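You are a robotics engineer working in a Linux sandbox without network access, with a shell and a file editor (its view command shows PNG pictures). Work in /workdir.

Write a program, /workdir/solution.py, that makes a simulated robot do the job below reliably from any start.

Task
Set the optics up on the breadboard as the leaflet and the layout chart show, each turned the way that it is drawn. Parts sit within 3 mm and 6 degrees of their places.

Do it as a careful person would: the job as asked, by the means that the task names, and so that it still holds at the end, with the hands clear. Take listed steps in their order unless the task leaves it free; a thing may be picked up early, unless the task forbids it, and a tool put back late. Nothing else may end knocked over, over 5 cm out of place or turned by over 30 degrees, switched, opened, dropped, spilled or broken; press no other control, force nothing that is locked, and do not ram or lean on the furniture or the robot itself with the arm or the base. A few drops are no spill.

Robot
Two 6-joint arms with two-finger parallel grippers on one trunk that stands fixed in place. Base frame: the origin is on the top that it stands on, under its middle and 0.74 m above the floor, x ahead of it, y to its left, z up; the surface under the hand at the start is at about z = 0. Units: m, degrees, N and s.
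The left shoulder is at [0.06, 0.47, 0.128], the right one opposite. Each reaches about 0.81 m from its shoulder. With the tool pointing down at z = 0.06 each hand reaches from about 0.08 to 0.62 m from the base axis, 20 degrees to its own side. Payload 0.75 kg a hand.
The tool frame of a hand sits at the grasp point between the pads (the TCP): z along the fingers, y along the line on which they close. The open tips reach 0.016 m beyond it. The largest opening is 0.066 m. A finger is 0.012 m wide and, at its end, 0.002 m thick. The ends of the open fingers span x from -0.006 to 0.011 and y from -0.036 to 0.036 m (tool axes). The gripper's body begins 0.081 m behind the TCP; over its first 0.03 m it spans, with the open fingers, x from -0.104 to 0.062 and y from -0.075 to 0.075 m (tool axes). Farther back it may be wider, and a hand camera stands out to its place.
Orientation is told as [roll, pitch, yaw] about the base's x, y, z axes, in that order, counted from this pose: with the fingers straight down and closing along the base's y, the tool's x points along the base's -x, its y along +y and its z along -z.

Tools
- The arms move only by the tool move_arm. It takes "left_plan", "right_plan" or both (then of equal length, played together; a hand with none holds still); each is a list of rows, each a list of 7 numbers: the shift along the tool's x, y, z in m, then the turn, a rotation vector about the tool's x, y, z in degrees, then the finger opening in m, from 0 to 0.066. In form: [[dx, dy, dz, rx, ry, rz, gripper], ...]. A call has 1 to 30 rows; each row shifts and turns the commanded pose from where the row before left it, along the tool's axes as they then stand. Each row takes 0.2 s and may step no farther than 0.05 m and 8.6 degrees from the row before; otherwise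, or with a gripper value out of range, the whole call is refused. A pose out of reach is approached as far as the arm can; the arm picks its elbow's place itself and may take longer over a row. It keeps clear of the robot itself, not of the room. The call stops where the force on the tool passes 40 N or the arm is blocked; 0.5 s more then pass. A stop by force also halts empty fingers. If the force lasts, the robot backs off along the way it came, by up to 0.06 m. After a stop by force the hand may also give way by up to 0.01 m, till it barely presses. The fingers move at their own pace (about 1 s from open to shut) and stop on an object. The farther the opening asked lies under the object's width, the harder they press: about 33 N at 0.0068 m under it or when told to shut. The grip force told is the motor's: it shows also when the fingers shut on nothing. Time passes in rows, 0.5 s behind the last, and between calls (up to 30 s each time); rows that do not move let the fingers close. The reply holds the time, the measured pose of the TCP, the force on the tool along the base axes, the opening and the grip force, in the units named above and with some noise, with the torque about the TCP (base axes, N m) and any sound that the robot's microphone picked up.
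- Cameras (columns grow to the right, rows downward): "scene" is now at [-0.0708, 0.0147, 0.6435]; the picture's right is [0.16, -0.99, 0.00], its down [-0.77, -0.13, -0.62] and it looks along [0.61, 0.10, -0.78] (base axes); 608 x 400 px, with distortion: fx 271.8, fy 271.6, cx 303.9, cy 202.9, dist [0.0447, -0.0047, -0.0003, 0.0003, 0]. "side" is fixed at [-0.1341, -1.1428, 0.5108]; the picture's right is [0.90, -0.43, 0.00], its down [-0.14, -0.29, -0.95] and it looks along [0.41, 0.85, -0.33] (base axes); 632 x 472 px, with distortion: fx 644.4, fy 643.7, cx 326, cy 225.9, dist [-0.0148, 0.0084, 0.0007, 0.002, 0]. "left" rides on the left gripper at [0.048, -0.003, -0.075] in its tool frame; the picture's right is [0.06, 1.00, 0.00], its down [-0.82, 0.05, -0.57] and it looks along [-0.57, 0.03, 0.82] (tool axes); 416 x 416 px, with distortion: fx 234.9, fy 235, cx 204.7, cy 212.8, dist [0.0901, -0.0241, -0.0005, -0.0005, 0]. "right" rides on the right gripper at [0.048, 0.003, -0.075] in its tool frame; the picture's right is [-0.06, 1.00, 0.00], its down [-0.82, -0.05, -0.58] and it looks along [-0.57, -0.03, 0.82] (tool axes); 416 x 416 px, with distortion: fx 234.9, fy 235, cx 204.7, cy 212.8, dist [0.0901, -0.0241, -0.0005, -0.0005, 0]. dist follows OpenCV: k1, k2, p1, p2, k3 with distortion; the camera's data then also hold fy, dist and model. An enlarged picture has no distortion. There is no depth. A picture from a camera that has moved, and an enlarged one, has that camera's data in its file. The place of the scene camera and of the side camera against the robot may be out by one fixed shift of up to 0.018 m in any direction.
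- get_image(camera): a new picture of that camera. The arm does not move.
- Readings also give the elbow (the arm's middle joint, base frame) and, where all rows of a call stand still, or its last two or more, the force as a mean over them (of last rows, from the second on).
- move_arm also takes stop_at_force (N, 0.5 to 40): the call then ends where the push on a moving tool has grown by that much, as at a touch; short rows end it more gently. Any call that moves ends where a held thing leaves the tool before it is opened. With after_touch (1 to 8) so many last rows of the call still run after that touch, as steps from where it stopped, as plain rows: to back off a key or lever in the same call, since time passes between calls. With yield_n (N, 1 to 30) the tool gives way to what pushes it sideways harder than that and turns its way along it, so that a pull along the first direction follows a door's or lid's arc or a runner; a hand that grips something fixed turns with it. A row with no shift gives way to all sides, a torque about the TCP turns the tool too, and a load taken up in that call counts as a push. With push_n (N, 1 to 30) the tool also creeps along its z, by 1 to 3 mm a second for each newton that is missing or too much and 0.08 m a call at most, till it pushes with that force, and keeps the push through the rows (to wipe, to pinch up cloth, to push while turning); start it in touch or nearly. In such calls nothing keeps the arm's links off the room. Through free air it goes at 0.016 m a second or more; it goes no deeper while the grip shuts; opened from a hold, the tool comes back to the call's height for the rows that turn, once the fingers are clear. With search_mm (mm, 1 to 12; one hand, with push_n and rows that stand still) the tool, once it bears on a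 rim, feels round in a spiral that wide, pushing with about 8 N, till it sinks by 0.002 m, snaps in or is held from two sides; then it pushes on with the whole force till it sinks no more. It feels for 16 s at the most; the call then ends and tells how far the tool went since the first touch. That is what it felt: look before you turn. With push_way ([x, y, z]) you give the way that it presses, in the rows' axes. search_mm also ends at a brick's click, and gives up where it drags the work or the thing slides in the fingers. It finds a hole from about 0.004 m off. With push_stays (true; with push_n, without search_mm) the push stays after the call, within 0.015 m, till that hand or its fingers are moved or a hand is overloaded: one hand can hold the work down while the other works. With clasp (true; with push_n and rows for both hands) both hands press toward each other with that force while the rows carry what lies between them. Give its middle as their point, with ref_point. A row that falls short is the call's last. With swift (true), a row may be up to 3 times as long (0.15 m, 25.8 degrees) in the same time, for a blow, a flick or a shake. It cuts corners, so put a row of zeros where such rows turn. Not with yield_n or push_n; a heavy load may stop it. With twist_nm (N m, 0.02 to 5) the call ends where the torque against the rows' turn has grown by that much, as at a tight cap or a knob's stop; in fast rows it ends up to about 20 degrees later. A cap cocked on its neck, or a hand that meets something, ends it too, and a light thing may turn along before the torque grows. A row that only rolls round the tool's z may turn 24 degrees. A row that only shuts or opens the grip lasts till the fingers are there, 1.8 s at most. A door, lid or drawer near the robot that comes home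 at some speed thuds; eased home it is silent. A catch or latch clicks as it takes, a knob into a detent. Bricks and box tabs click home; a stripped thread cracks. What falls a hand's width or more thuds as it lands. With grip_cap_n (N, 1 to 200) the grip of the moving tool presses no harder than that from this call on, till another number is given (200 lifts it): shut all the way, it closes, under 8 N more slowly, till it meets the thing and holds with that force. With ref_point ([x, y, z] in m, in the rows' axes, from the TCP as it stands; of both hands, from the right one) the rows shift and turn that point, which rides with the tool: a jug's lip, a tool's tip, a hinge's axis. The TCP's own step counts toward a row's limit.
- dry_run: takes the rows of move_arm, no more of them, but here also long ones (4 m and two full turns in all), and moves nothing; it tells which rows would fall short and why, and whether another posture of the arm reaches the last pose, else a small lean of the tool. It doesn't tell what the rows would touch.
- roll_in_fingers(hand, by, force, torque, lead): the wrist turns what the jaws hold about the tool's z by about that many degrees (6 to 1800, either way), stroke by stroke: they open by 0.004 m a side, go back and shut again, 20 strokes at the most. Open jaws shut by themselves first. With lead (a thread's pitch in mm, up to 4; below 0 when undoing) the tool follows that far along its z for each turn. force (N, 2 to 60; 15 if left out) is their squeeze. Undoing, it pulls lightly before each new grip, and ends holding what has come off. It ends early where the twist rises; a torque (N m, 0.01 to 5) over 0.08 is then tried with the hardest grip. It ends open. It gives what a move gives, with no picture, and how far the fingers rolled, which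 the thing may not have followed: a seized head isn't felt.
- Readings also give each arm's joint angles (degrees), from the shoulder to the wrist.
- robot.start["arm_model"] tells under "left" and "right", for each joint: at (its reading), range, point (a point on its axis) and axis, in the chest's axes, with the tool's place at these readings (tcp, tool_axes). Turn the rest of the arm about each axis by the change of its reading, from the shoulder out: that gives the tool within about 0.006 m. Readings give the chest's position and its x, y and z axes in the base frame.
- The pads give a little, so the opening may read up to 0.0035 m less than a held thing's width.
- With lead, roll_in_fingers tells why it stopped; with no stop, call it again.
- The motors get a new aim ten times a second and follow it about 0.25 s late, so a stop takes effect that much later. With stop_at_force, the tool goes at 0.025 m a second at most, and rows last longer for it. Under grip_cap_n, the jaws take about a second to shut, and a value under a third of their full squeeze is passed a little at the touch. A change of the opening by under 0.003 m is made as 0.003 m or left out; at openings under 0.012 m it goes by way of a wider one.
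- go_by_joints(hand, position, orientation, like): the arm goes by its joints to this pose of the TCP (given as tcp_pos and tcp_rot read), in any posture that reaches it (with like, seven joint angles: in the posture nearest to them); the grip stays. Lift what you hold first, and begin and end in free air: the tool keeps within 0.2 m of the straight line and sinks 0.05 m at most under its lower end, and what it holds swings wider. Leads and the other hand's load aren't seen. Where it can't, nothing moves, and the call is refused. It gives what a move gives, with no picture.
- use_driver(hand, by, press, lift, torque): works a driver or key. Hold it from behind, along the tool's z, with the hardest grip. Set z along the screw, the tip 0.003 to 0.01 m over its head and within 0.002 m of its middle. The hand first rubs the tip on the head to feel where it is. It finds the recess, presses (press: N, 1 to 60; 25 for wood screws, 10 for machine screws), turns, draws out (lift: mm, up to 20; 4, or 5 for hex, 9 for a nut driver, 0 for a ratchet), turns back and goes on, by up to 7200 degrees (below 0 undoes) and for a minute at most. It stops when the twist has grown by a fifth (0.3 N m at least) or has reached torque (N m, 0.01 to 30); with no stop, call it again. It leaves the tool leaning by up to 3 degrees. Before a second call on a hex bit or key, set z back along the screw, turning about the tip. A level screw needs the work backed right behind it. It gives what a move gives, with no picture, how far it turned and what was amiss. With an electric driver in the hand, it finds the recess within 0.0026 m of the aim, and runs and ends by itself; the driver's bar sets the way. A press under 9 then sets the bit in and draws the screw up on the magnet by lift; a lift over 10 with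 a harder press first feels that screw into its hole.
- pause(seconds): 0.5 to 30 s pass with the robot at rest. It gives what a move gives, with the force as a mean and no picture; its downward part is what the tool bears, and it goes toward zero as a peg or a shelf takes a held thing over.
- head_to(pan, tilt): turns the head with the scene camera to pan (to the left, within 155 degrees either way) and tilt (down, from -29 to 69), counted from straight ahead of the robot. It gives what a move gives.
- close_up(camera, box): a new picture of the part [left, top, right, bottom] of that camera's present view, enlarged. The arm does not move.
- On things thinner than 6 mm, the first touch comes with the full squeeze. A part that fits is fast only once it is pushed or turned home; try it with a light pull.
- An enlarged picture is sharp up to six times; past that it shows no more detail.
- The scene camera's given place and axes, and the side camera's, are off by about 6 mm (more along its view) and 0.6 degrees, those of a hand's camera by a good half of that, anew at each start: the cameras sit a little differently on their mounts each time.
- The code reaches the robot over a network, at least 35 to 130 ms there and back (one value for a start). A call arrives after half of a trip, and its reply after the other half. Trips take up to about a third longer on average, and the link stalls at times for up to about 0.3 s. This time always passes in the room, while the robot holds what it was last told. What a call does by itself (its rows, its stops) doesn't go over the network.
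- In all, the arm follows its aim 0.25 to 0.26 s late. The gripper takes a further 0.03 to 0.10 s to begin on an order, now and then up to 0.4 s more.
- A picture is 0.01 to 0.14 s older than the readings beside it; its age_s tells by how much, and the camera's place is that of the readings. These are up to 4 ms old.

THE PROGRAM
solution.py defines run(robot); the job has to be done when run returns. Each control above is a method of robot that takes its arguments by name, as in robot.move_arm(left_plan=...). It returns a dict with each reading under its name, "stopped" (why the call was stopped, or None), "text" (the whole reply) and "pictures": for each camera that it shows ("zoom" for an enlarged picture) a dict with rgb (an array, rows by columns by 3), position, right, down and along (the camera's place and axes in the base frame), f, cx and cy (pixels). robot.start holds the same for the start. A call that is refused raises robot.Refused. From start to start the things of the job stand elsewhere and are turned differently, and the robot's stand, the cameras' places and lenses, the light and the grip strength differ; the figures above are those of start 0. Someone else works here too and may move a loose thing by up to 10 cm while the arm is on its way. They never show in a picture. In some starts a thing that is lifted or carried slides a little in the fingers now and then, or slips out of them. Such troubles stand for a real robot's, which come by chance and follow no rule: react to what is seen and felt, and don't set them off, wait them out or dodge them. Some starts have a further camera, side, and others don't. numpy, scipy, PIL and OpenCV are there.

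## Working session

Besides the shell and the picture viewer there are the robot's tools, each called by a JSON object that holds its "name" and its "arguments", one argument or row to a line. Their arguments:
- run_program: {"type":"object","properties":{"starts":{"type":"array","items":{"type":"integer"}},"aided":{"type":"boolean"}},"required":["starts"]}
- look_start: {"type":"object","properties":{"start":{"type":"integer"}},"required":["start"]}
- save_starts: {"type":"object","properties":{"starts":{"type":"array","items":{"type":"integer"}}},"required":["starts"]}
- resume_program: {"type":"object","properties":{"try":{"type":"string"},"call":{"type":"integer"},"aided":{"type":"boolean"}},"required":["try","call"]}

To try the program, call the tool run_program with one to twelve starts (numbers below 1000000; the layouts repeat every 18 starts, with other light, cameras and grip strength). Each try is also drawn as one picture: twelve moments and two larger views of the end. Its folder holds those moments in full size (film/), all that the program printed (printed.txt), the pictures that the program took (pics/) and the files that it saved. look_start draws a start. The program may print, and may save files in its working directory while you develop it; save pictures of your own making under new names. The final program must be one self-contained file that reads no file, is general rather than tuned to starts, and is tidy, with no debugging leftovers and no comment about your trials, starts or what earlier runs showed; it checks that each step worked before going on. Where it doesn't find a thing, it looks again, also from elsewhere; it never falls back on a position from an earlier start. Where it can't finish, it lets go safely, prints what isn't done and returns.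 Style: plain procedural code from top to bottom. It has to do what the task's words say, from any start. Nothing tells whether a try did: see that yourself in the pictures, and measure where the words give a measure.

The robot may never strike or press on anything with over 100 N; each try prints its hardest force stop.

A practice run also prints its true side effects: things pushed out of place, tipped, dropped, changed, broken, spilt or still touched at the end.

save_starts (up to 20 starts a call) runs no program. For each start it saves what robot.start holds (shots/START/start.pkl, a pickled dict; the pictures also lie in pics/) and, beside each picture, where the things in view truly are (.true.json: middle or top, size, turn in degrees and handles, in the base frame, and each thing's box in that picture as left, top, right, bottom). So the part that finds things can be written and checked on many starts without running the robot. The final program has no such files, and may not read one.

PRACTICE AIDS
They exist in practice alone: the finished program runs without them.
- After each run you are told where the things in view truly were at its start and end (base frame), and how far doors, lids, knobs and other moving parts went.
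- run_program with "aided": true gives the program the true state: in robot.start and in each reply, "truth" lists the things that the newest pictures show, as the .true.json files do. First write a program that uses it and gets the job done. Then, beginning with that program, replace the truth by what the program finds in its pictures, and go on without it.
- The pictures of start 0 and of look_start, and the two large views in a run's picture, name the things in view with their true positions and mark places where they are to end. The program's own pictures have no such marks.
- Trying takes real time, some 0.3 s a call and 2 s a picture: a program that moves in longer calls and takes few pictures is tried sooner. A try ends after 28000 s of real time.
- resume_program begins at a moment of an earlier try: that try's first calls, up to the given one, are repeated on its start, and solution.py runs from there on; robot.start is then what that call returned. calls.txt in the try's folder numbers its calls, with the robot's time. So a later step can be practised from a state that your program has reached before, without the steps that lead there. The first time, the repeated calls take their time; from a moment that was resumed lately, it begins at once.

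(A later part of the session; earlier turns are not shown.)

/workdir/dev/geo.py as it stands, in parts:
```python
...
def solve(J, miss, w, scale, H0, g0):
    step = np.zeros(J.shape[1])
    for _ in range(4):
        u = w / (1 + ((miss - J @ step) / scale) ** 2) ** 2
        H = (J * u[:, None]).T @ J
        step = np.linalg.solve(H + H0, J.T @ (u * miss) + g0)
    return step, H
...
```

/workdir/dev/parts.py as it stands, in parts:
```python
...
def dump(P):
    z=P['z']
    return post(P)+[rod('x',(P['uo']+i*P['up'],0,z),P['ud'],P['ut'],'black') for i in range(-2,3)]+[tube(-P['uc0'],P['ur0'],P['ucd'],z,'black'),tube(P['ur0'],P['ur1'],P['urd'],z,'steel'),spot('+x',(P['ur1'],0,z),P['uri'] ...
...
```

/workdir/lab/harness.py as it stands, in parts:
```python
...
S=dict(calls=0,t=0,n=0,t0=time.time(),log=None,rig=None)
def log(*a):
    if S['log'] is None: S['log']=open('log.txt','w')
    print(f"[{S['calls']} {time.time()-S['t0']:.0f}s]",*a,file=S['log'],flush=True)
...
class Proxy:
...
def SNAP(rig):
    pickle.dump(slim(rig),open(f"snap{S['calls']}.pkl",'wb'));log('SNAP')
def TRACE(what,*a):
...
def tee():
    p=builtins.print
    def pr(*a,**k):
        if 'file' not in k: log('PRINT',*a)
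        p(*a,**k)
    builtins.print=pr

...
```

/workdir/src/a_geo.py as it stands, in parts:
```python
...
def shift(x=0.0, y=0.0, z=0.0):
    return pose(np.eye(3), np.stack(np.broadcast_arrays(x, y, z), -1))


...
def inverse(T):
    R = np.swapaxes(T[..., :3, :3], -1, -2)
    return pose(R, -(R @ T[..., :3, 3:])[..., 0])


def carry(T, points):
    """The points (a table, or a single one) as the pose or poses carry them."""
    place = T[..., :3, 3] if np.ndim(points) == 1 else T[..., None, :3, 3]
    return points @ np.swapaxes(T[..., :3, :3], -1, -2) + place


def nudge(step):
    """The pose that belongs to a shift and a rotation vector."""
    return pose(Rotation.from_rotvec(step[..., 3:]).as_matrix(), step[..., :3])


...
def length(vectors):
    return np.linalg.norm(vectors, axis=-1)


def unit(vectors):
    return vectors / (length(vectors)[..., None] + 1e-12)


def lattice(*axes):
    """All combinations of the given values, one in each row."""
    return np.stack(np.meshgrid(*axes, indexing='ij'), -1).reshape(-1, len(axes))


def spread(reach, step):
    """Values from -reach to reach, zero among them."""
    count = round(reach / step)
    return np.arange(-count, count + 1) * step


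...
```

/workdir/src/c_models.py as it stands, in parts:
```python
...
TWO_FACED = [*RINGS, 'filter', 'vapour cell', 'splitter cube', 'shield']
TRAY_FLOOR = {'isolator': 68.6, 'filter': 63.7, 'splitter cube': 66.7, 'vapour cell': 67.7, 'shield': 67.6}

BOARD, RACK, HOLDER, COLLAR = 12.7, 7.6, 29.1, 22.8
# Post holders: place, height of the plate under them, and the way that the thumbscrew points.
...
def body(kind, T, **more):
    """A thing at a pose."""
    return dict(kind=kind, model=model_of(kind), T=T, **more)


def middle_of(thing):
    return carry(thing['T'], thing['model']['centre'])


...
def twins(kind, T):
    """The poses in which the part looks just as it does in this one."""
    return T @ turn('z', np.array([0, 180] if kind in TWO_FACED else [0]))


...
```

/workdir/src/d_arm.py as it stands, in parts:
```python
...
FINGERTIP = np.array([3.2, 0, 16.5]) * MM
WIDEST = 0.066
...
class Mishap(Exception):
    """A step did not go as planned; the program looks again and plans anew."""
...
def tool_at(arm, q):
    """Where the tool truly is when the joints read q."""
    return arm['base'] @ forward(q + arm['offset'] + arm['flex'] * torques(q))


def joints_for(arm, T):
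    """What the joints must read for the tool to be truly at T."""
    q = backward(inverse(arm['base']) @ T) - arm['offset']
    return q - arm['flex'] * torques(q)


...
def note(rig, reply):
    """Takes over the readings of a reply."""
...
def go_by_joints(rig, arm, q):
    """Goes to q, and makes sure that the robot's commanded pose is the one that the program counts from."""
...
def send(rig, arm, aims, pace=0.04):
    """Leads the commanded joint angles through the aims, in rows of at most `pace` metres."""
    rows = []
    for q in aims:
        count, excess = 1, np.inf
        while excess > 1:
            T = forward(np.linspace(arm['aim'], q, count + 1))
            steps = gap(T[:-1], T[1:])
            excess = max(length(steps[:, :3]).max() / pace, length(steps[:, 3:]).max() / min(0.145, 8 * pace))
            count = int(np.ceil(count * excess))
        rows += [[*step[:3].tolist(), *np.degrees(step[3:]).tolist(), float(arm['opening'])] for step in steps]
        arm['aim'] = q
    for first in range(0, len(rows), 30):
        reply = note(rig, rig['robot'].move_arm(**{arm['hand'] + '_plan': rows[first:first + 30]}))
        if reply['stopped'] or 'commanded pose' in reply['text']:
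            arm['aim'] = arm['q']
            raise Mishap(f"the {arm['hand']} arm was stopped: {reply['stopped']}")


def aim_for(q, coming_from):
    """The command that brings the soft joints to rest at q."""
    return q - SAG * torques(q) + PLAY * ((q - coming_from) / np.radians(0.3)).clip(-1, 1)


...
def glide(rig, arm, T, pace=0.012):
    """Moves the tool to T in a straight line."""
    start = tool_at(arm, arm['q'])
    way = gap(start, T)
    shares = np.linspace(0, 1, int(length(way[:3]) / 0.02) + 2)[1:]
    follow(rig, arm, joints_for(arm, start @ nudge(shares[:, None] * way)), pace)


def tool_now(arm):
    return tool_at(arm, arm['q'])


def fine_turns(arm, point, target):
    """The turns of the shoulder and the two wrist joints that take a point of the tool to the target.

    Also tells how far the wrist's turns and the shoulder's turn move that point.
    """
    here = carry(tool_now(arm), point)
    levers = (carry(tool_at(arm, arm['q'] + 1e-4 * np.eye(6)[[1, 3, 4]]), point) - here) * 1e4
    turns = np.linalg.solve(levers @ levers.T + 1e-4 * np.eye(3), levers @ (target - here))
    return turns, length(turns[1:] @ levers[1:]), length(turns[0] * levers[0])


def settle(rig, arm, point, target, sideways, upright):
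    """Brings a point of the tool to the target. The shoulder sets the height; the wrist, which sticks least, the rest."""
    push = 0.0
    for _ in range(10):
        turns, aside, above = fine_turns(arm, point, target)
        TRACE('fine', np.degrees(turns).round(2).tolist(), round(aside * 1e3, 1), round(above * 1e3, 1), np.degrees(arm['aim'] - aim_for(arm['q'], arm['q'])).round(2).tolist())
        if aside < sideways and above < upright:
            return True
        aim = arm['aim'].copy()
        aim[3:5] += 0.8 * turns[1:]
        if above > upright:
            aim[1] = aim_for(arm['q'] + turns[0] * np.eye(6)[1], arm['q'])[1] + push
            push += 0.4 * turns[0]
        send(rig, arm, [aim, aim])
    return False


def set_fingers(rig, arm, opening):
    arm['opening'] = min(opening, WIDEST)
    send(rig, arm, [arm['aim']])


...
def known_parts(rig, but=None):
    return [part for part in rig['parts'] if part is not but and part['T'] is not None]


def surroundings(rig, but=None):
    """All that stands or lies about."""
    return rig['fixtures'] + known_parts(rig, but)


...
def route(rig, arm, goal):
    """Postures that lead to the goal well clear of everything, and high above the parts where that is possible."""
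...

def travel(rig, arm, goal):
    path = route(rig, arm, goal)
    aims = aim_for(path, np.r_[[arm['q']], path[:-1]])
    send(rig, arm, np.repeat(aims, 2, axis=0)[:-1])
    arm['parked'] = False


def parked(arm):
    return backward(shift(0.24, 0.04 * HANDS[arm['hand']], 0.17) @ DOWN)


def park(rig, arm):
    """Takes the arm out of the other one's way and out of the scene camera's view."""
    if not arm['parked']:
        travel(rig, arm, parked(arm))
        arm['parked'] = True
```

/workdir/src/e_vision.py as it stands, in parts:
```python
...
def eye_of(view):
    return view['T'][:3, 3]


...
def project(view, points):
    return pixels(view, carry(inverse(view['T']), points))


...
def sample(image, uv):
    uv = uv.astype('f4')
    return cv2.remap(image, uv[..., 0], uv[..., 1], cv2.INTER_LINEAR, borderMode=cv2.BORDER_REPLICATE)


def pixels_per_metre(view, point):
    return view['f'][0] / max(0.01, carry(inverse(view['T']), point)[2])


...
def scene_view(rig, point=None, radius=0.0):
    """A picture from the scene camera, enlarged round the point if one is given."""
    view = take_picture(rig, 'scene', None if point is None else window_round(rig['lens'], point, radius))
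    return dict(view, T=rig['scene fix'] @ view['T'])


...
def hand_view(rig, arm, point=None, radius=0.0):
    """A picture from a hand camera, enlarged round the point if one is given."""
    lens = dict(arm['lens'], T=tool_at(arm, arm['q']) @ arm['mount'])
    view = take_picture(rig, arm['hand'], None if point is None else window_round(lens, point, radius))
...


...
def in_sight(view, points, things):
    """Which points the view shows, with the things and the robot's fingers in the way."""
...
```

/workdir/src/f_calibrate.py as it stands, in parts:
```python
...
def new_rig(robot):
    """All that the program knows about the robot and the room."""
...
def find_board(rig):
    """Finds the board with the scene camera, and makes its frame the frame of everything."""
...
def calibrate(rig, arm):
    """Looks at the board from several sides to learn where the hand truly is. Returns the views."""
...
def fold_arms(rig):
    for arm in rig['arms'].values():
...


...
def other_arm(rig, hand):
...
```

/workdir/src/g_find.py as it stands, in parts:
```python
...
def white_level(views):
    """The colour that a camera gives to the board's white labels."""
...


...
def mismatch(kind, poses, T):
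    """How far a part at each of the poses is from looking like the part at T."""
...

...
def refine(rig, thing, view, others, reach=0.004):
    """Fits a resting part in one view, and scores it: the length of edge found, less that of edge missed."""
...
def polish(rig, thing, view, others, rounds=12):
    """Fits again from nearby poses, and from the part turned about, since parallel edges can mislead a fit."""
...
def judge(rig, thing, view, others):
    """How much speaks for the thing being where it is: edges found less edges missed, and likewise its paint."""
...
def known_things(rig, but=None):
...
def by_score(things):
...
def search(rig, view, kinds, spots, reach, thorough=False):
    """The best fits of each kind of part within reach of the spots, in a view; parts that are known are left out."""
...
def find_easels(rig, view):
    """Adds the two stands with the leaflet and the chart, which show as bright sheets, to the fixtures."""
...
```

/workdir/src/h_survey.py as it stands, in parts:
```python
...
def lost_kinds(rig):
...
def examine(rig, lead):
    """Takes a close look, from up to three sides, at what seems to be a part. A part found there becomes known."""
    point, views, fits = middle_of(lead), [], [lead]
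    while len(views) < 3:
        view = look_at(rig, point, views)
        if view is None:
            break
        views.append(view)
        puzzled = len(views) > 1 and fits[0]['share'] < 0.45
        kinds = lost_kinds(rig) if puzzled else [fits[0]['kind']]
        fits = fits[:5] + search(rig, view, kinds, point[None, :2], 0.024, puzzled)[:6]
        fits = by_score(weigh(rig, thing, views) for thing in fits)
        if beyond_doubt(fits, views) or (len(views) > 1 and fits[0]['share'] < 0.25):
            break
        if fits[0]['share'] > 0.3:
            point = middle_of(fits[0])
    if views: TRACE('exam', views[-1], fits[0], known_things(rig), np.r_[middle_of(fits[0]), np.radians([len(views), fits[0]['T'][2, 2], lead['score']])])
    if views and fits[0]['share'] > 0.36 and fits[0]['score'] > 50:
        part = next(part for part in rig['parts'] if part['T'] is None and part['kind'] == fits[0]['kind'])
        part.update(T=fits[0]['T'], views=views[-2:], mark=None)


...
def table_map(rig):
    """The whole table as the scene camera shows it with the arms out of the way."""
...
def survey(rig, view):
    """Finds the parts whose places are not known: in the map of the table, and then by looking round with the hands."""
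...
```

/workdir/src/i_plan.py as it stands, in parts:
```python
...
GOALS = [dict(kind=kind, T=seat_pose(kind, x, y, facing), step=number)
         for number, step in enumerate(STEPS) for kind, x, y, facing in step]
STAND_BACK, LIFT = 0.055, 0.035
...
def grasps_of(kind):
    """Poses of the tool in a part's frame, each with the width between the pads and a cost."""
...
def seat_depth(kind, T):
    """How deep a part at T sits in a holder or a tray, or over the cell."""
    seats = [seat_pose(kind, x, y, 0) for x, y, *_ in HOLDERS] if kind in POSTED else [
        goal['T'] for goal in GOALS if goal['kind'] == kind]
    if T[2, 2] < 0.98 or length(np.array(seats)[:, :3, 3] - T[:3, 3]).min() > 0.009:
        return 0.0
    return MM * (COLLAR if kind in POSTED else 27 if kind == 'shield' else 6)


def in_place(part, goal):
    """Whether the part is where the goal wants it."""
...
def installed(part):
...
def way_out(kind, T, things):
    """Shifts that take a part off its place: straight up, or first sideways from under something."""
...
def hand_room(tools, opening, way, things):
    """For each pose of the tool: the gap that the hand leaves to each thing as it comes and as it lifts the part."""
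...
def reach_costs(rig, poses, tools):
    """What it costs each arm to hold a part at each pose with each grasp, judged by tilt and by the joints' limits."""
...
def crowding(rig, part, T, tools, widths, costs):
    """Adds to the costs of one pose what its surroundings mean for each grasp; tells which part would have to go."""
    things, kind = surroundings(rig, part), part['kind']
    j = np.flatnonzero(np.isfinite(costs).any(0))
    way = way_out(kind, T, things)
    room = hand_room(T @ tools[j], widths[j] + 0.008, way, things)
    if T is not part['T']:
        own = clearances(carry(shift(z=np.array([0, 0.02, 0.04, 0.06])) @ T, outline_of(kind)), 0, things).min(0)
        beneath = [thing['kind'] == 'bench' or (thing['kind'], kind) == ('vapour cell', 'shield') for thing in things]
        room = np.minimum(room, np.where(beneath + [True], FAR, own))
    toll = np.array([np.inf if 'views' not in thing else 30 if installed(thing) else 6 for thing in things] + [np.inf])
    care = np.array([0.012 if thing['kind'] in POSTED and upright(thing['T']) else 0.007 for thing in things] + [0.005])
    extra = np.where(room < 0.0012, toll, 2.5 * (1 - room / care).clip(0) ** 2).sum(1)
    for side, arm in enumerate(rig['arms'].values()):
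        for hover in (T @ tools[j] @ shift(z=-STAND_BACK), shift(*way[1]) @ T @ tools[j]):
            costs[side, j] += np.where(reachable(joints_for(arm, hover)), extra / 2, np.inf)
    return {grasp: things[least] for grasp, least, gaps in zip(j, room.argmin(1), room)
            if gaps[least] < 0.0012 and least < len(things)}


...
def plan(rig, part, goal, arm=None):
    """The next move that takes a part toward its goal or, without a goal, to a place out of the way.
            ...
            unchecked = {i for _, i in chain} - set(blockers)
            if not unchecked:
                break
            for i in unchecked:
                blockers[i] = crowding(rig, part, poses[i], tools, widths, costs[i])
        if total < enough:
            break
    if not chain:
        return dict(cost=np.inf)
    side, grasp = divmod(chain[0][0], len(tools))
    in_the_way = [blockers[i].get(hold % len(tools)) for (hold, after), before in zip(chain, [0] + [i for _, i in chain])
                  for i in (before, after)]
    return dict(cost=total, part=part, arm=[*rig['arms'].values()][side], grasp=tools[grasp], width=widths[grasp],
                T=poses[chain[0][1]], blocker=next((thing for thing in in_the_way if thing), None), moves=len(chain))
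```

```bash
cd /workdir; cat runs/016_start0/log.txt | cut -d' ' -f3- | tr -s ' ' | cut -c1-170
```

```text
[ -38.12 36.88 41.67 -15.12 93.11 -131.25]
travel lag [ 0.6 -0.25 0.08 -0.37] dj [ 36.8 41.5 -15.3 93.4] tip [-0.9 0.1 29.9]
glide lag [-0.72 0.63 0.17 -0.1 ] dj [-1.1 7.8 0. -6.6] tip [ 0.3 -0.5 -1. ]
hold lag [-0.72 0.53 0.17 -0.1 ] dj [0. 0.1 0. 0. ] tip [ 0.4 -0.4 -0.9]
hold lag [-0.62 0.53 0.17 -0.1 ] dj [-0.1 0. 0. 0. ] tip [ 0.3 -0.4 -0.8]
step4 0.15 lag [-0.52 0.03 0.17 0.45] dj [-0.1 0.5 0. -0.4] tip [ 0.5 -0.4 -2.1]
step4 0.15 lag [-0.52 0.13 0.07 -0.3 ] dj [ 0. -0.1 0.1 0.9] tip [-3. 2.4 -2.5]
step4 0.15 lag [-0.52 0.13 0.07 -0.15] dj [0. 0. 0. 0.] tip [-2.9 2.4 -2.2]
step4 0.15 lag [-0.52 0.13 0.07 0.3 ] dj [ 0. 0. 0. -0.3] tip [-1.6 2. -1.8]
step4 0.15 lag [-0.52 0.03 0.17 0.35] dj [ 0. 0.1 -0.1 0.1] tip [-2.3 1.7 -1.7]
step4 -0.15 lag [-0.42 0.03 0.17 -0.1 ] dj [-0.1 0. 0. 0.3] tip [-3.5 2.3 -1.7]
step4 -0.15 lag [-0.42 0.13 0.17 -0.25] dj [ 0. -0.1 0. 0. ] tip [-3.2 2.3 -1.4]
step4 -0.15 lag [-0.42 0.13 0.17 -0.4 ] dj [0. 0. 0. 0.] tip [-3.2 2.3 -1.2]
step4 -0.15 lag [-0.42 0.43 0.07 -0.65] dj [ 0. -0.3 0.1 0.1] tip [-2.4 1.9 0.2]
step4 -0.15 lag [-0.42 0.53 0.07 -0.8 ] dj [ 0. -0.1 0. 0. ] tip [-2.1 1.7 1.2]
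step4 -0.15 lag [-0.42 0.63 0.07 -0.85] dj [ 0. -0.1 0. -0.1] tip [-1.6 1.6 1.4]
step4 -0.15 lag [-0.42 0.63 0.27 -0.19] dj [ 0. 0. -0.2 -0.8] tip [ 0.7 -1.4 2.3]
back 0 lag [-0.42 0.63 0.48 0.01] dj [ 0. 0. -0.2 -0.2] tip [ 1. -3. 2.8]
back 0 lag [-0.42 0.33 0.47 0.11] dj [ 0. 0.3 0. -0.1] tip [ 0.3 -2.4 1.8]
back 0.1 lag [-0.32 -0.07 0.07 0.61] dj [-0.1 0.4 0.4 -0.4] tip [ 2.1 -0.9 -0.4]
back 0.1 lag [-0.32 -0.07 0.37 0.2 ] dj [ 0. 0. -0.3 0.5] tip [-1.1 -0.7 -0.3]
back 0.1 lag [-0.32 0.23 0.27 -0.1 ] dj [ 0. -0.3 0.1 0.4] tip [-1.3 -0.2 1.2]
back -0.1 lag [-0.32 0.13 0.27 0.11] dj [ 0. 0.1 0. -0.3] tip [-0.5 -0.9 1. ]
back -0.1 lag [-0.22 -0.07 0.27 0.41] dj [-0.1 0.2 0. -0.4] tip [ 0.6 -1.5 0.8]
back -0.1 lag [-0.22 -0.07 0.37 0.31] dj [ 0. 0. -0.1 0. ] tip [ 0.4 -1.9 0.7]
step1 0.4 lag [ 0.18 -0.07 0.17 0.21] dj [0. 0. 0.2 0.1] tip [ 0.5 -0.8 0.4]
step1 0.4 lag [ 0.58 -0.07 0.17 0.41] dj [ 0. 0. 0. -0.2] tip [ 1. -1.1 0.6]
step1 0.4 lag [ 0.98 -0.27 0.17 0.41] dj [0. 0.2 0. 0. ] tip [ 0.4 -0.3 -0.7]
step1 0.4 lag [ 1.08 -0.27 0.17 0.5 ] dj [ 0.3 0. 0. -0.1] tip [ 0.6 -0.6 -3.5]
[-32.59 2.06 98.23 10.04 107.83 26.52]
travel lag [-0.66 0.75 0.24 -0.19] dj [-33.3 47.7 25.2 22.2] tip [ 0.6 -0.7 29.1]
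glide lag [ 0.93 0.4 0.01 -0.4 ] dj [ 0.6 4.4 -0.2 -5. ] tip [-1.2 1. 2. ]
hold lag [ 0.73 0.4 0.01 -0.4 ] dj [0.2 0. 0. 0. ] tip [-1.4 0.7 1.3]
hold lag [ 0.73 0.3 0.01 -0.4 ] dj [0. 0.1 0. 0. ] tip [-1.4 0.7 1.3]
step4 0.15 lag [ 0.73 0.19 0.01 -0.25] dj [0. 0.1 0. 0. ] tip [-2. 1.1 0.9]
step4 0.15 lag [ 0.73 0.19 0.01 -0.1 ] dj [0. 0. 0. 0.] tip [-2. 1.1 0.8]
step4 0.15 lag [ 0.73 0.19 0.01 -0.26] dj [0. 0. 0. 0.3] tip [-3.2 1.7 1.3]
step4 0.15 lag [ 0.73 0.19 0.01 -0.11] dj [0. 0. 0. 0.] tip [-3.3 1.7 1.2]
step4 0.15 lag [0.63 0.19 0.01 0.04] dj [0.1 0. 0. 0. ] tip [-3.6 2. 1.3]
step4 -0.15 lag [ 0.63 0.09 0.01 -0.11] dj [0. 0.1 0. 0. ] tip [-3.7 2. 1.2]
step4 -0.15 lag [ 0.63 0.09 0.01 -0.26] dj [0. 0. 0. 0.] tip [-3.8 2. 1.1]
step4 -0.15 lag [ 0.63 0.09 0.01 -0.41] dj [0. 0. 0. 0.] tip [-3.8 2. 1.2]
step4 -0.15 lag [ 0.53 0.09 0.01 -0.15] dj [ 0.1 0. 0. -0.4] tip [-2.3 1.4 -0.9]
step4 -0.15 lag [ 0.53 0.09 0.01 -0.3 ] dj [0. 0. 0. 0.] tip [-2.2 1.3 -1. ]
step4 -0.15 lag [ 0.43 0.09 0.01 -0.25] dj [ 0.1 0. 0. -0.2] tip [-2.1 0.8 -1.3]
step4 -0.15 lag [ 0.43 0.09 0.11 -0.4 ] dj [ 0. 0. -0.1 0. ] tip [-2. 0.8 -1.5]
back 0 lag [ 0.33 0.09 0.41 -0.1 ] dj [ 0.1 0. -0.3 -0.3] tip [-1.8 -0.9 -2.6]
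back 0 lag [ 0.33 0.09 0.11 -0.2 ] dj [0. 0. 0.3 0.1] tip [-1.2 -0.1 -2.5]
back 0.1 lag [ 0.33 0.09 0.41 -0. ] dj [ 0. 0. -0.3 -0.1] tip [-1.8 -1.3 -3. ]
back 0.1 lag [ 0.33 0.09 0.31 -0.2 ] dj [0. 0. 0.1 0.3] tip [-2.4 -0.6 -2.2]
back 0.1 lag [ 0.33 0.09 0.31 -0.2 ] dj [0. 0. 0. 0.1] tip [-2.9 -0.6 -2. ]
back -0.1 lag [ 0.33 0.09 0.31 -0.31] dj [0. 0. 0. 0.] tip [-2.9 -0.3 -1.9]
back -0.1 lag [0.33 0.09 0.11 0.1 ] dj [ 0. 0. 0.2 -0.5] tip [-0.5 -0.9 -2.8]
back -0.1 lag [ 0.33 0.09 0.41 -0.1 ] dj [ 0. 0. -0.3 0.1] tip [-1.7 -1.2 -3. ]
step1 0.4 lag [ 0.73 0.09 0.31 -0.2 ] dj [0. 0. 0.1 0.1] tip [-2. -0.8 -2.7]
step1 0.4 lag [ 0.84 0.09 0.31 -0.21] dj [0.3 0. 0. 0. ] tip [-1.8 -0.9 -4.1]
step1 0.4 lag [ 0.64 0.09 0.31 -0.31] dj [0.6 0. 0. 0.1] tip [-2.4 -0.6 -6.4]
step1 0.4 lag [ 0.65 0.09 0.31 -0.31] dj [0.4 0. 0. 0. ] tip [-2.6 -0.8 -8.1]
```

```bash
cd /workdir; cat > lab/m.py <<'E'
import sys,glob,cv2,numpy as np
# m.py run cols size names...
run,cols,size=sys.argv[1],int(sys.argv[2]),int(sys.argv[3]);imgs=[]
d=glob.glob(f'/workdir/runs/{run}*')[0]
for n in sys.argv[4:]:
    for f in sorted(glob.glob(f'{d}/dbg/{n.zfill(4) if n.isdigit() else n}*.jpg')):
        i=cv2.resize(cv2.imread(f),(size,size),interpolation=cv2.INTER_AREA);cv2.putText(i,f.split('/')[-1][:-4],(3,12),0,.45,(0,255,255),1);imgs.append(i)
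imgs+=[0*imgs[0]]*(-len(imgs)%cols)
cv2.imwrite('/tmp/m.png',np.vstack([np.hstack(imgs[i:i+cols]) for i in range(0,len(imgs),cols)]))
E
python lab/m.py 014 3 416 197 215 382 386 397 4608_grip
```

```text
(no output)
```

View /tmp/m.png

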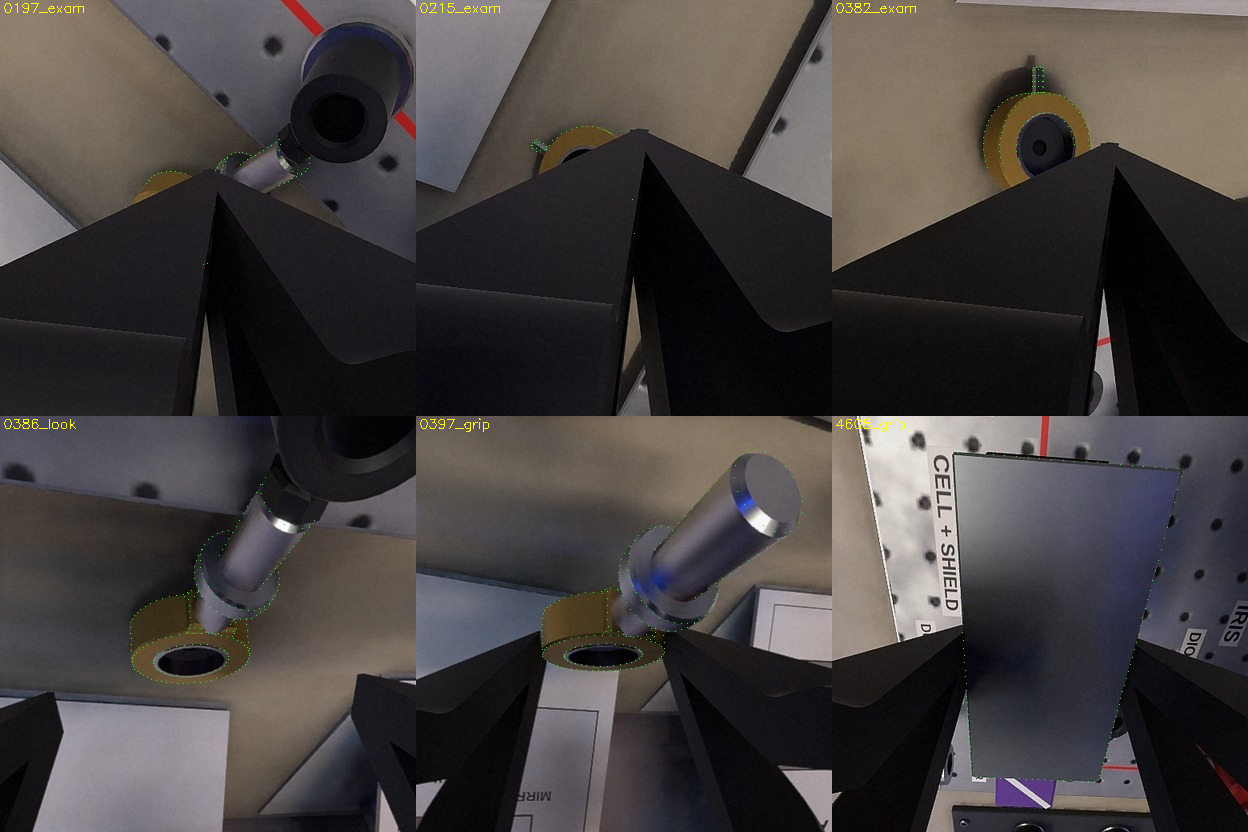

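```bash
cd /workdir; python - <<'E'
p='/workdir/src/c_models.py';s=open(p).read()
s=s.replace("{'isolator': 68.6, 'filter': 63.7, 'splitter cube': 66.7, 'vapour cell': 67.7, 'shield': 67.6}","{'isolator': 69.6, 'filter': 64.8, 'splitter cube': 67.7, 'vapour cell': 68.8, 'shield': 67.8}")
s=s.replace("12.7, 7.6, 29.1, 22.8","12.7, 7.9, 29.1, 21.8")
open(p,'w').write(s)
p='/workdir/src/i_plan.py';s=open(p).read()
s=s.replace("27 if kind == 'shield' else 6)","28 if kind == 'shield' else 5)")
open(p,'w').write(s)
E
cd lab; export OMP_NUM_THREADS=1 OPENBLAS_NUM_THREADS=1; (timeout 560 python p1.py 1 2 4 5 & timeout 560 python p1.py 6 7 8 9; wait)
```

```text
6 25 iris r2.8/1 36>37 | half l2.0/1 0>0 | isol r4.0/2 0>0,l2.0/1 0>0 | fibr r4.1/2 15>15,l2.0/1 0>0 | lens l2.0/1 0>0 | phot l2.1/1 15>15 | mirr l6.2/2 45>45,r2.3/1 0>0 | mirr r4.9/1 31>60 7s | quar l2.9/1 30>30 | filt r4.0/2 0>0,l2.0/1 0>0 | mirr blk:half,l2.0/1 0>0 8s,l8.7/2 21>60,l2.1/1 0>0 | vapo r2.4/1 16>15 | beam r2.0/1 2>0 | spli l2.0/1 1>0 | shie l2.0/1 1>0
7 13 iris r2.7/1 26>26 | half l2.2/1 15>15 | isol r4.0/2 0>0,l2.0/1 0>0 | fibr r4.1/2 15>15,l2.0/1 0>0 | lens l2.4/1 30>30 | phot l4.1/2 15>15,r2.0/1 0>0 | mirr l4.9/2 29>45,r2.1/1 0>0 | mirr r3.6/1 45>45 | quar r2.4/1 30>30 | filt r2.9/1 44>45 | mirr r9.7/2 17>17,l3.7/1 53>45 | vapo r2.3/1 15>15 | beam r2.0/1 0>0 | spli l2.1/1 15>15 | shie l2.0/1 0>0
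1 66 iris r7.3/2 5>5 9s,r3.7/1 50>45 | half l4.4/1 45>45 | isol r2.9/1 30>30 | fibr l4.2/1 46>45 | lens r3.7/1 24>22 | phot l4.0/2 0>0,r2.0/1 0>0 | mirr r6.5/2 54>45 12s,r2.1/1 0>0 24s | mirr l8.4/2 30>60,r2.2/1 0>0 | quar r2.6/1 26>26 | filt r2.6/1 15>15 | mirr l7.4/2 19>8 9s,l3.8/1 53>45 | vapo r2.2/1 0>0 | beam r2.0/1 1>0 | spli r2.0/1 0>0 | shie l2.1/1 15>15
8 41 iris r2.1/1 15>15 | half l2.1/1 15>15 | isol r3.4/1 45>45 | fibr r4.1/2 14>15,l2.0/1 0>0 | lens l2.6/1 26>26 | phot l3.6/1 45>45 | mirr l7.7/2 9>8 11s,r3.7/1 53>45 6s | mirr l7.9/2 54>45 8s,r2.1/1 0>0 8s | quar r2.2/1 15>15 | filt r2.5/1 30>30 | mirr r8.3/2 2>17,l4.1/1 53>45 | vapo r2.2/1 2>0 | beam r2.1/1 15>15 | spli l2.2/1 15>15 | shie l2.0/1 0>0
9 9 iris r2.0/1 0>0 | half l2.4/1 30>30 | isol r4.2/2 1>0,l2.1/1 15>15 | fibr l2.0/1 0>0 | lens l3.5/1 45>45 | phot l4.2/2 15>15,r2.0/1 0>0 | mirr l7.6/2 37>44,r2.9/1 44>30 | mirr r5.6/1 29>60 | quar r2.1/1 15>15 | filt r2.1/1 15>15 | mirr l6.1/1 56>60 | vapo r2.2/1 0>0 | beam r2.0/1 1>0 | spli l2.6/1 28>30 | shie l2.1/1 15>15
2 74 iris r2.4/1 30>30 | half blk:mirr,l7.8/2 16>16 8s,l4.6/1 33>45 | isol r4.0/2 1>0,l2.0/1 0>0 | fibr l2.7/1 30>30 | lens l2.4/1 30>30 | phot l2.5/1 30>30 | mirr blk:quar,r2.0/1 0>0 13s,l5.8/2 45>45 13s,r2.1/1 0>0 17s | mirr r7.7/2 25>19 8s,r4.0/1 58>15 5s | quar r2.4/1 30>30 | filt r2.9/1 45>45 | mirr l7.4/2 23>8 5s,l3.7/1 53>45 | vapo r2.3/1 15>15 | beam l5.1/1 38>45 | spli l2.1/1 14>15 | shie l2.0/1 1>0
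4 58 iris r2.4/1 30>30 | half l2.0/1 0>0 | isol r4.1/2 15>15,l2.0/1 0>0 | fibr r4.0/2 2>0,l2.0/1 0>0 | lens r2.1/1 15>15 | phot l3.2/1 31>30 | mirr r7.2/2 23>22 17s,r3.9/1 53>45 11s | mirr l7.3/2 7>7 9s,r3.7/1 45>45 5s | quar r2.4/1 30>30 | filt r2.9/1 45>45 | mirr l7.2/2 6>7 13s,l4.1/1 53>45 | vapo r2.4/1 14>15 | beam r2.0/1 2>0 | spli l2.1/1 15>15 | shie l2.0/1 1>0
5 24 iris r2.4/1 29>30 | half l2.0/1 0>0 | isol r4.0/2 0>0,l2.0/1 0>0 | fibr l2.1/1 15>15 | lens l2.4/1 30>30 | phot l2.9/1 45>45 | mirr l7.0/2 6>7 7s,r3.7/1 53>45 | mirr blk:mirr,r2.1/1 0>0,r2.1/1 0>0 | quar r2.4/1 30>30 | filt r3.0/1 45>45 | mirr blk:phot,r2.0/1 0>0,r7.4/2 9>8,l3.7/1 53>45 | vapo r2.5/1 15>15 | beam r2.0/1 1>0 | spli l2.3/1 15>15 | shie l2.2/1 16>15
```

```bash
cd /workdir; python - <<'E'
p='/workdir/src/d_arm.py';s=open(p).read()
a=s.index('def fine_turns(');b=s.index('def set_fingers')
s=s[:a]+'''def fine_turns(arm, point, target):
    """The turns of the shoulder and of the two wrist joints that take a point of the tool to the target.

    Also tells how far the wrist has to move that point, and how far the point is from the shoulder's axis.
    """
    here = carry(tool_now(arm), point)
    levers = (carry(tool_at(arm, arm['q'] + 1e-4 * np.eye(6)[[1, 3, 4]]), point) - here) * 1e4
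    turns = np.linalg.solve(levers @ levers.T + 1e-4 * np.eye(3), levers @ (target - here))
    return turns, length(turns[1:] @ levers[1:]), length(levers[0])


def trim(rig, arm, shoulder_turn, wrist_turns):
    aim = arm['aim'] + np.r_[0, shoulder_turn, 0, wrist_turns, 0]
    send(rig, arm, [aim, aim])


def settle(rig, arm, point, target, sideways, upward):
    """Brings a point of the tool to the target. The shoulder sets the height; the wrist, which sticks least, the rest."""
    for _ in range(7):
        turns, aside, radius = fine_turns(arm, point, target)
        too_high = abs(turns[0]) * radius > upward
        if aside < sideways and not too_high:
            return
        trim(rig, arm, too_high * turns[0], 0.7 * turns[1:] * (aside > sideways / 2))


'''+s[b:]
s=s.replace('''        travel(rig, arm, parked(arm))
        arm['parked'] = True''','''        travel(rig, arm, parked(arm))
        go_by_joints(rig, arm, arm['aim'])
        arm['parked'] = True''')
s=s.replace('''def travel(rig, arm, goal):
    path = route(rig, arm, goal)
    aims = aim_for(path, np.r_[[arm['q']], path[:-1]])
    send(rig, arm, np.repeat(aims, 2, axis=0)[:-1])
    arm['parked'] = False
''','''def travel(rig, arm, goal):
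    path = route(rig, arm, goal)
    aims = aim_for(path, np.r_[[arm['q']], path[:-1]])
    arm['parked'] = False
    send(rig, arm, np.repeat(aims, 2, axis=0)[:-1])
''')
s=s.replace('''    rows = []
    for q in aims:
        count''','''    rows = []
    before = arm['q'], arm['aim']
    for q in aims:
        count''')
s=s.replace('''            raise Mishap(f"the {arm['hand']} arm was stopped: {reply['stopped']}")
''','''            raise Mishap(f"the {arm['hand']} arm was stopped: {reply['stopped']}")
    RAW(arm, before, aims, pace)
''')
open(p,'w').write(s)

p='/workdir/src/h_survey.py';s=open(p).read()
s+='''

def appearance(rig, part, views):
    """The colours of points on a part as the scene camera shows them; those out of sight are not numbers."""
    view = min(views, key=lambda view: length(project(view, middle_of(part)) - np.array(view['rgb'].shape[1::-1]) / 2))
    skin = part['model']['skin']
    ray = unit(carry(inverse(part['T']), eye_of(view)) - part['model']['centre'])
    points = carry(part['T'], skin['at'] + MM * ray)[skin['normal'] @ ray > 0.2]
    colours = np.sqrt(sample(cv2.blur(view['rgb'], (3, 3)), project(view, points)[None])[0] / rig['white']['scene'])
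    colours[~in_sight(view, points, [part, *known_things(rig, part)])] = np.nan
    return colours


def review(rig):
    """Checks that every part looks as it did before, and finds again those that don't."""
    for arm in rig['arms'].values():
        park(rig, arm)
    views = [scene_view(rig, np.array([0, y, 0.03]), 0.3) for y in (-0.38, 0, 0.38)]
    doubtful = []
    for part in known_parts(rig):
        before, part['mark'] = part['mark'], appearance(rig, part, views)
        change = [] if before is None else length(part['mark'] - before)
        if np.isfinite(change).sum() > 15 and np.nanmean(change) > 0.05: TRACE('change', part['kind'], round(np.nanmean(change), 3))
        if np.isfinite(change).sum() > 15 and np.nanmean(change) > 0.1:
            doubtful.append(part)
    for part in doubtful:
        lead, part['T'] = dict(part, score=0), None
        examine(rig, lead)
    if doubtful and lost_kinds(rig):
        raise Mishap(f'the {lost_kinds(rig)[0]} is not where it was')
'''
s=s.replace("part.update(T=fits[0]['T'], views=views[-2:], mark=None)","part.update(T=fits[0]['T'], mark=None)")
open(p,'w').write(s)

p='/workdir/src/i_plan.py';s=open(p).read()
s=s.replace("np.inf if 'views' not in thing","np.inf if 'mark' not in thing")
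s+='''

def pick_cost(rig, part):
    """What the easiest grasp of a part costs where it lies."""
    tools, widths, grasp_costs = grasps_of(part['kind'])
    costs = reach_costs(rig, part['T'][None], tools)[0] + grasp_costs / 2
    crowding(rig, part, part['T'], tools, widths, costs)
    return costs.min()


def next_move(rig, goal):
    """The best move toward the goal or, if another part is in the way or would get shut in, a move for that one."""
    parts = [part for part in known_parts(rig) if part['kind'] == goal['kind'] and not installed(part)]
    if not parts:
        raise Mishap(f"no {goal['kind']} is in sight")
    move = min((plan(rig, part, goal) for part in parts), key=lambda move: move['cost'])
    later = dict(rig, parts=[*rig['parts'], body(goal['kind'], goal['T'], mark=None)])
    for part in known_parts(rig, move['part']):
        close = length(middle_of(part) - goal['T'][:3, 3]) < 0.13 and not installed(part)
        if close and not move['blocker'] and pick_cost(later, part) > pick_cost(rig, part) + 1.5:
            move['blocker'] = part
    for _ in range(3):
        if move['blocker']:
            move = plan(rig, move['blocker'], None)
    if move['cost'] == np.inf or move['blocker']:
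        raise Mishap(f"there is no way to move the {move['part']['kind']}")
    return move
'''
s=s.replace("return dict(cost=np.inf)","return dict(cost=np.inf, part=part, blocker=None)")
s=s.replace("return dict(cost=total, part=part, arm","return dict(cost=total, part=part, goal=goal, arm")
open(p,'w').write(s)
E
cat > src/j_act.py <<'E'
from i_plan import *


# ------------------------------------------------------------------------------------- picking and placing

def still_view(rig, arm, point, radius):
    note(rig, rig['robot'].pause(seconds=0.5))
    return hand_view(rig, arm, point, radius)


def look_again(rig, arm, part):
    """Finds a resting part in the picture of the hand that hovers near it, or gives it up as lost."""
    others = known_things(rig, part)
    view = still_view(rig, arm, middle_of(part), 0.06)
    seen = refine(rig, part, view, others, 0.003)
    if seen['share'] < 0.5:
        seen = polish(rig, seen, view, others)
    if seen['share'] < 0.4:
        spot, part['T'] = middle_of(part)[None, :2], None
        seen = by_score([seen, *search(rig, view, [part['kind']], spot, 0.03, True)])[0]
    found = seen['share'] > 0.3 and seen['score'] > 40
    part.update(T=seen['T'] if found else None, mark=None)
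    TRACE('look', view, seen, others)
    if not found:
        raise Mishap(f"the {part['kind']} is not where it was")


def held_pose(arm):
    return tool_now(arm) @ arm['grip']


def fit_held(rig, arm, view, slide, doubt):
    """Fits the held part, beginning with this slide from its last grip; doubt is in millimetres and degrees."""
    grip = shift(*FINGERTIP) @ nudge(np.array(slide, float)) @ shift(*-FINGERTIP) @ arm['grip']
    from_tips = np.kron(np.eye(2), grip[:3, :3])
    from_tips[:3, 3:] = np.cross(np.eye(3), FINGERTIP - grip[:3, 3]).T @ grip[:3, :3]
    stiffness = from_tips.T @ np.diag(4 / (doubt * np.r_[[MM] * 3, np.radians([1] * 3)]) ** 2) @ from_tips
    reaches = np.geomspace(0.0025 * pixels_per_metre(view, carry(view['tool'], FINGERTIP)), 2, 9)
    thing = fit(dict(arm['held'], T=view['tool'] @ grip), [view], [], reaches, (view['tool'] @ grip, stiffness))
    return dict(thing, score=judge(rig, thing, view, []))


def measure_grip(rig, arm, view):
    """Finds how the part sits between the fingers: as before, unless the picture clearly shows that it has slid."""
    check_held(arm)
    loose = np.array([3, 1, 3, 3, 8, 3])
    steady, slid = fit_held(rig, arm, view, [0] * 6, np.full(6, 0.4)), fit_held(rig, arm, view, [0] * 6, loose)
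    if slid['share'] < 0.8 * arm['clearest']:
        slides = lattice((-0.004, 0, 0.004), (0,), (-0.001, 0.004), (0,), spread(0.36, 0.18), (0,))
        slid = by_score([slid, *[fit_held(rig, arm, view, slide, loose) for slide in slides]])[0]
    seen = slid if slid['share'] > steady['share'] + 0.03 else steady
    TRACE('grip', view, seen, [], gap(arm['grip'], inverse(view['tool']) @ seen['T']))
    if seen['share'] > 0.25:
        arm.update(grip=inverse(view['tool']) @ seen['T'], clearest=max(seen['share'], 0.5))


def bench_drift(rig, view, point, hidden_by):
    """The small shift by which the bench near a point shows elsewhere than the arm's calibration expects."""
    about = np.eye(6)
    about[:3, 3:] = np.cross(np.eye(3), point).T
    stiffness = about.T @ np.diag(4 / np.r_[0.002, 0.002, 0.001, np.radians([0.2] * 3)] ** 2) @ about
    reaches = np.geomspace(0.003 * pixels_per_metre(view, point), 2, 6)
    bench = fit(body('bench', np.eye(4)), [view], hidden_by, reaches, (np.eye(4), stiffness))
    drift = carry(bench['T'], point) - point
    TRACE('bench', view, bench, hidden_by, np.r_[drift, 0, 0, 0])
    return shift(*drift * (bench['share'] > 0.2))


def check_held(arm):
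    if arm['held'] and arm['width'] < 0.004:
        part, arm['held'] = arm['held'], None
        part['T'], arm['opening'] = None, WIDEST
        raise Mishap(f"the {part['kind']} has slipped out of the fingers")


def safe_opening(rig, part, tool, width):
    """The opening that leaves the most room, to the part on the inside and to its neighbours on the outside."""
    margins = np.array([0.011, 0.009, 0.007, 0.0055, 0.004, 0.003])
    openings = np.minimum(width + 2 * margins, WIDEST)
    tools = np.repeat([tool], len(margins), axis=0)
    room = hand_room(tools, openings, np.zeros((2, 3)), surroundings(rig, part))[:, :-1].min(1)
    return openings[np.minimum(room + 0.0015, margins).argmax()]


def let_go(rig, arm, width):
    """Eases the arm, opens the fingers and draws them back."""
    here = tool_now(arm)
    send(rig, arm, [aim_for(arm['q'], arm['q'])])
    set_fingers(rig, arm, safe_opening(rig, arm['held'], here, width))
    arm['held'] = None
    glide(rig, arm, here @ shift(z=-STAND_BACK))


def pick(rig, move):
    part, arm, grasp = move['part'], move['arm'], move['grasp']
    park(rig, other_arm(rig, arm['hand']))
    expected = part['T']
    travel(rig, arm, joints_for(arm, expected @ grasp @ shift(z=-STAND_BACK)))
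    look_again(rig, arm, part)
    part['T'] = min(twins(part['kind'], part['T']), key=lambda T: length(gap(expected, T)[3:]))
    if mismatch(part['kind'], expected, part['T']) > 0.007:
        raise Mishap(f"the {part['kind']} has moved")
    target = part['T'] @ grasp
    way = way_out(part['kind'], part['T'], surroundings(rig, part))
    set_fingers(rig, arm, safe_opening(rig, part, target, move['width']))
    for back, sideways, upward in ((0.028, 0.0025, 0.005), (0, 0.0013, 0.002)):
        glide(rig, arm, target @ shift(z=-back))
        TRACE('glide', gap(target @ shift(z=-back), tool_now(arm)))
        settle(rig, arm, FINGERTIP, carry(target @ shift(z=-back), FINGERTIP), sideways, upward)
    TRACE('settled', gap(target, tool_now(arm)))
    set_fingers(rig, arm, 0)
    here = tool_now(arm)
    off_centre = carry(inverse(here), carry(target, FINGERTIP))[1]
    arm.update(held=part, grip=shift(y=-off_centre) @ inverse(here) @ part['T'], clearest=0.5)
    TRACE('shut', round(arm['width'] - move['width'], 4))
    if not -0.005 < arm['width'] - move['width'] < 0.003:
        let_go(rig, arm, max(arm['width'], move['width']))
        raise Mishap(f"the fingers missed the {part['kind']}")
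    for step in way:
        glide(rig, arm, shift(*step) @ here)
    measure_grip(rig, arm, still_view(rig, arm, carry(held_pose(arm), part['model']['centre']), 0.055))


def sight_seat(rig, arm, T, depth):
    """Measures the grip and where exactly the seat is, from over it."""
    part = arm['held']
    view = still_view(rig, arm, (T[:3, 3] + carry(held_pose(arm), part['model']['centre'])) / 2 + (0, 0, depth / 2), 0.07)
    measure_grip(rig, arm, view)
    hidden_by = [dict(part, T=held_pose(arm)), *known_parts(rig, part)]
    return bench_drift(rig, view, T[:3, 3] + (0, 0, depth), hidden_by) @ T if depth else T


def sink(rig, arm, mouth, beyond, slack):
    """Lowers the held part's foot by the shoulder, and steers it by the wrist, till it is so far below the mouth."""
    pushed = 0.0
    for _ in range(16):
        height = held_pose(arm)[2, 3] - mouth[2]
        turns, aside, radius = fine_turns(arm, arm['grip'][:3, 3], mouth)
        TRACE('sink', round(height * 1e3, 1), round(aside * 1e3, 1), np.degrees(turns[1:]).round(2).tolist(), round(pushed * 1e3))
        if height < -beyond or pushed > 0.016:
            break
        on_course = aside < slack + 0.2 * max(height, 0)
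        step = max(0.0035, height - 0.003) * (on_course and pushed < 0.009)
        pushed += (height < 0.002) * max(step, 0.0015)
        trim(rig, arm, step / radius, 0.7 * turns[1:] * (aside > slack / 2))
    return height < -beyond


def seat_part(rig, arm, T, depth):
    """Takes the held part from over its seat into it. Tells whether it got there."""
    seat = sight_seat(rig, arm, T, depth)
    rim = 0.005 if arm['held']['kind'] == 'shield' and depth else depth
    for height in sorted({depth + 0.009, rim + 0.009}, reverse=True):
        glide(rig, arm, shift(z=height) @ seat @ inverse(arm['grip']))
        TRACE('glide', gap(shift(z=height) @ seat, held_pose(arm)))
    if not depth:
        sink(rig, arm, seat[:3, 3], -0.0015, 0.004)
        return True
    seat = sight_seat(rig, arm, T, depth)
    if not sink(rig, arm, seat[:3, 3] + (0, 0, rim), 0.003, 0.001):
        return False
    if held_pose(arm)[2, 3] - seat[2, 3] > 0.004:
        glide(rig, arm, shift(z=-0.001) @ seat @ inverse(arm['grip']), 0.008)
        TRACE('down', gap(seat, held_pose(arm)))
    for _ in range(3):
        if held_pose(arm)[2, 3] - seat[2, 3] > 0.002:
            trim(rig, arm, np.radians(0.4), (0, 0))
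    return held_pose(arm)[2, 3] - seat[2, 3] < 0.0035


def place(rig, arm, T):
    part = arm['held']
    depth = seat_depth(part['kind'], T)
    travel(rig, arm, joints_for(arm, shift(z=depth + LIFT) @ T @ inverse(arm['grip'])))
    for _ in range(3):
        if seat_part(rig, arm, T, depth):
            break
        glide(rig, arm, shift(z=depth + 0.025 + T[2, 3] - held_pose(arm)[2, 3]) @ tool_now(arm))
    else:
        raise Mishap(f"the {part['kind']} does not go in")
    part.update(T=T, mark=None)
    let_go(rig, arm, arm['width'] + 0.001)
    set_fingers(rig, arm, WIDEST)
    look_again(rig, arm, part)
    TRACE('placed', gap(T, part['T']))


def set_down(rig, arm):
    """Sets the part in the hand down at its goal, or on the way there."""
    check_held(arm)
    move = plan(rig, arm['held'], arm['goal'], arm)
    if move['cost'] == np.inf:
        raise Mishap(f"the {arm['held']['kind']} cannot be set down")
    TRACE('carry', move)
    place(rig, arm, move['T'])


# ------------------------------------------------------------------------------------------------- the job

def get_bearings(rig):
    fold_arms(rig)
    find_board(rig)
    view = table_map(rig)
    rig['white']['scene'] = white_level([view])
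    find_easels(rig, view)
    for hand, arm in rig['arms'].items():
        rig['white'][hand] = white_level(calibrate(rig, arm))
        park(rig, arm)
    rig['parts'] = [body(goal['kind'], None, mark=None) for goal in GOALS]
    survey(rig, view)


def open_goals(rig):
    return [goal for goal in GOALS if not any(in_place(part, goal) for part in rig['parts'])]


def work(rig):
    """Installs the parts step by step, and keeps trying when something goes wrong."""
    troubles, goal = {id(goal): 0 for goal in GOALS}, GOALS[0]
    while troubles[id(goal)] < 12:
        try:
            for arm in rig['arms'].values():
                if arm['held']:
                    note(rig, rig['robot'].pause(seconds=1))
                    set_down(rig, arm)
            SNAP(rig)
            if lost_kinds(rig):
                survey(rig, table_map(rig))
            review(rig)
            if not open_goals(rig):
                return
            goal = min(open_goals(rig), key=lambda goal: (goal['step'], troubles[id(goal)] // 4))
            troubles[id(goal)] += 0.5
            move = next_move(rig, goal)
            TRACE('move', move)
            move['arm']['goal'] = move['goal']
            pick(rig, move)
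            set_down(rig, move['arm'])
        except Mishap as trouble:
            troubles[id(goal)] += 1
            print(f'Trying anew: {trouble}.')
E
python - <<'E'
p='/workdir/lab/harness.py';s=open(p).read()
s+='''
def RAW(arm,before,aims,pace):
    with open('raw.pkl','ab') as f: pickle.dump((S['calls'],arm['hand'],before,np.array(aims),arm['q'],pace,arm['held']['kind'] if arm['held'] else None),f)
    if time.time()-S['t0']>S.get('limit',1300): raise SystemError('watchdog')
builtins.RAW=RAW
'''
open(p,'w').write(s)
E
cat > solution.py <<'E'
import sys; sys.path.insert(0,'/workdir/lab')
from harness import *
from j_act import *
def run(robot):
    tee();rig=new_rig(Proxy(robot))
    try:
        get_bearings(rig)
        log('lost',lost_kinds(rig))
        work(rig)
    except SystemError: print('WATCHDOG')
    print('open',[g['kind'] for g in open_goals(rig)],round(time.time()-S['t0']))
E
cat > lab/l.sh <<'E'
#!/bin/bash
# brief log
grep "MOVE\|placed\|PRINT\|TEXT\|change\|lost\|REFUSED" /workdir/runs/$1*/log.txt -h | tr -s ' ' | cut -c1-150
E
chmod +x lab/l.sh
```

```text
(no output)
```

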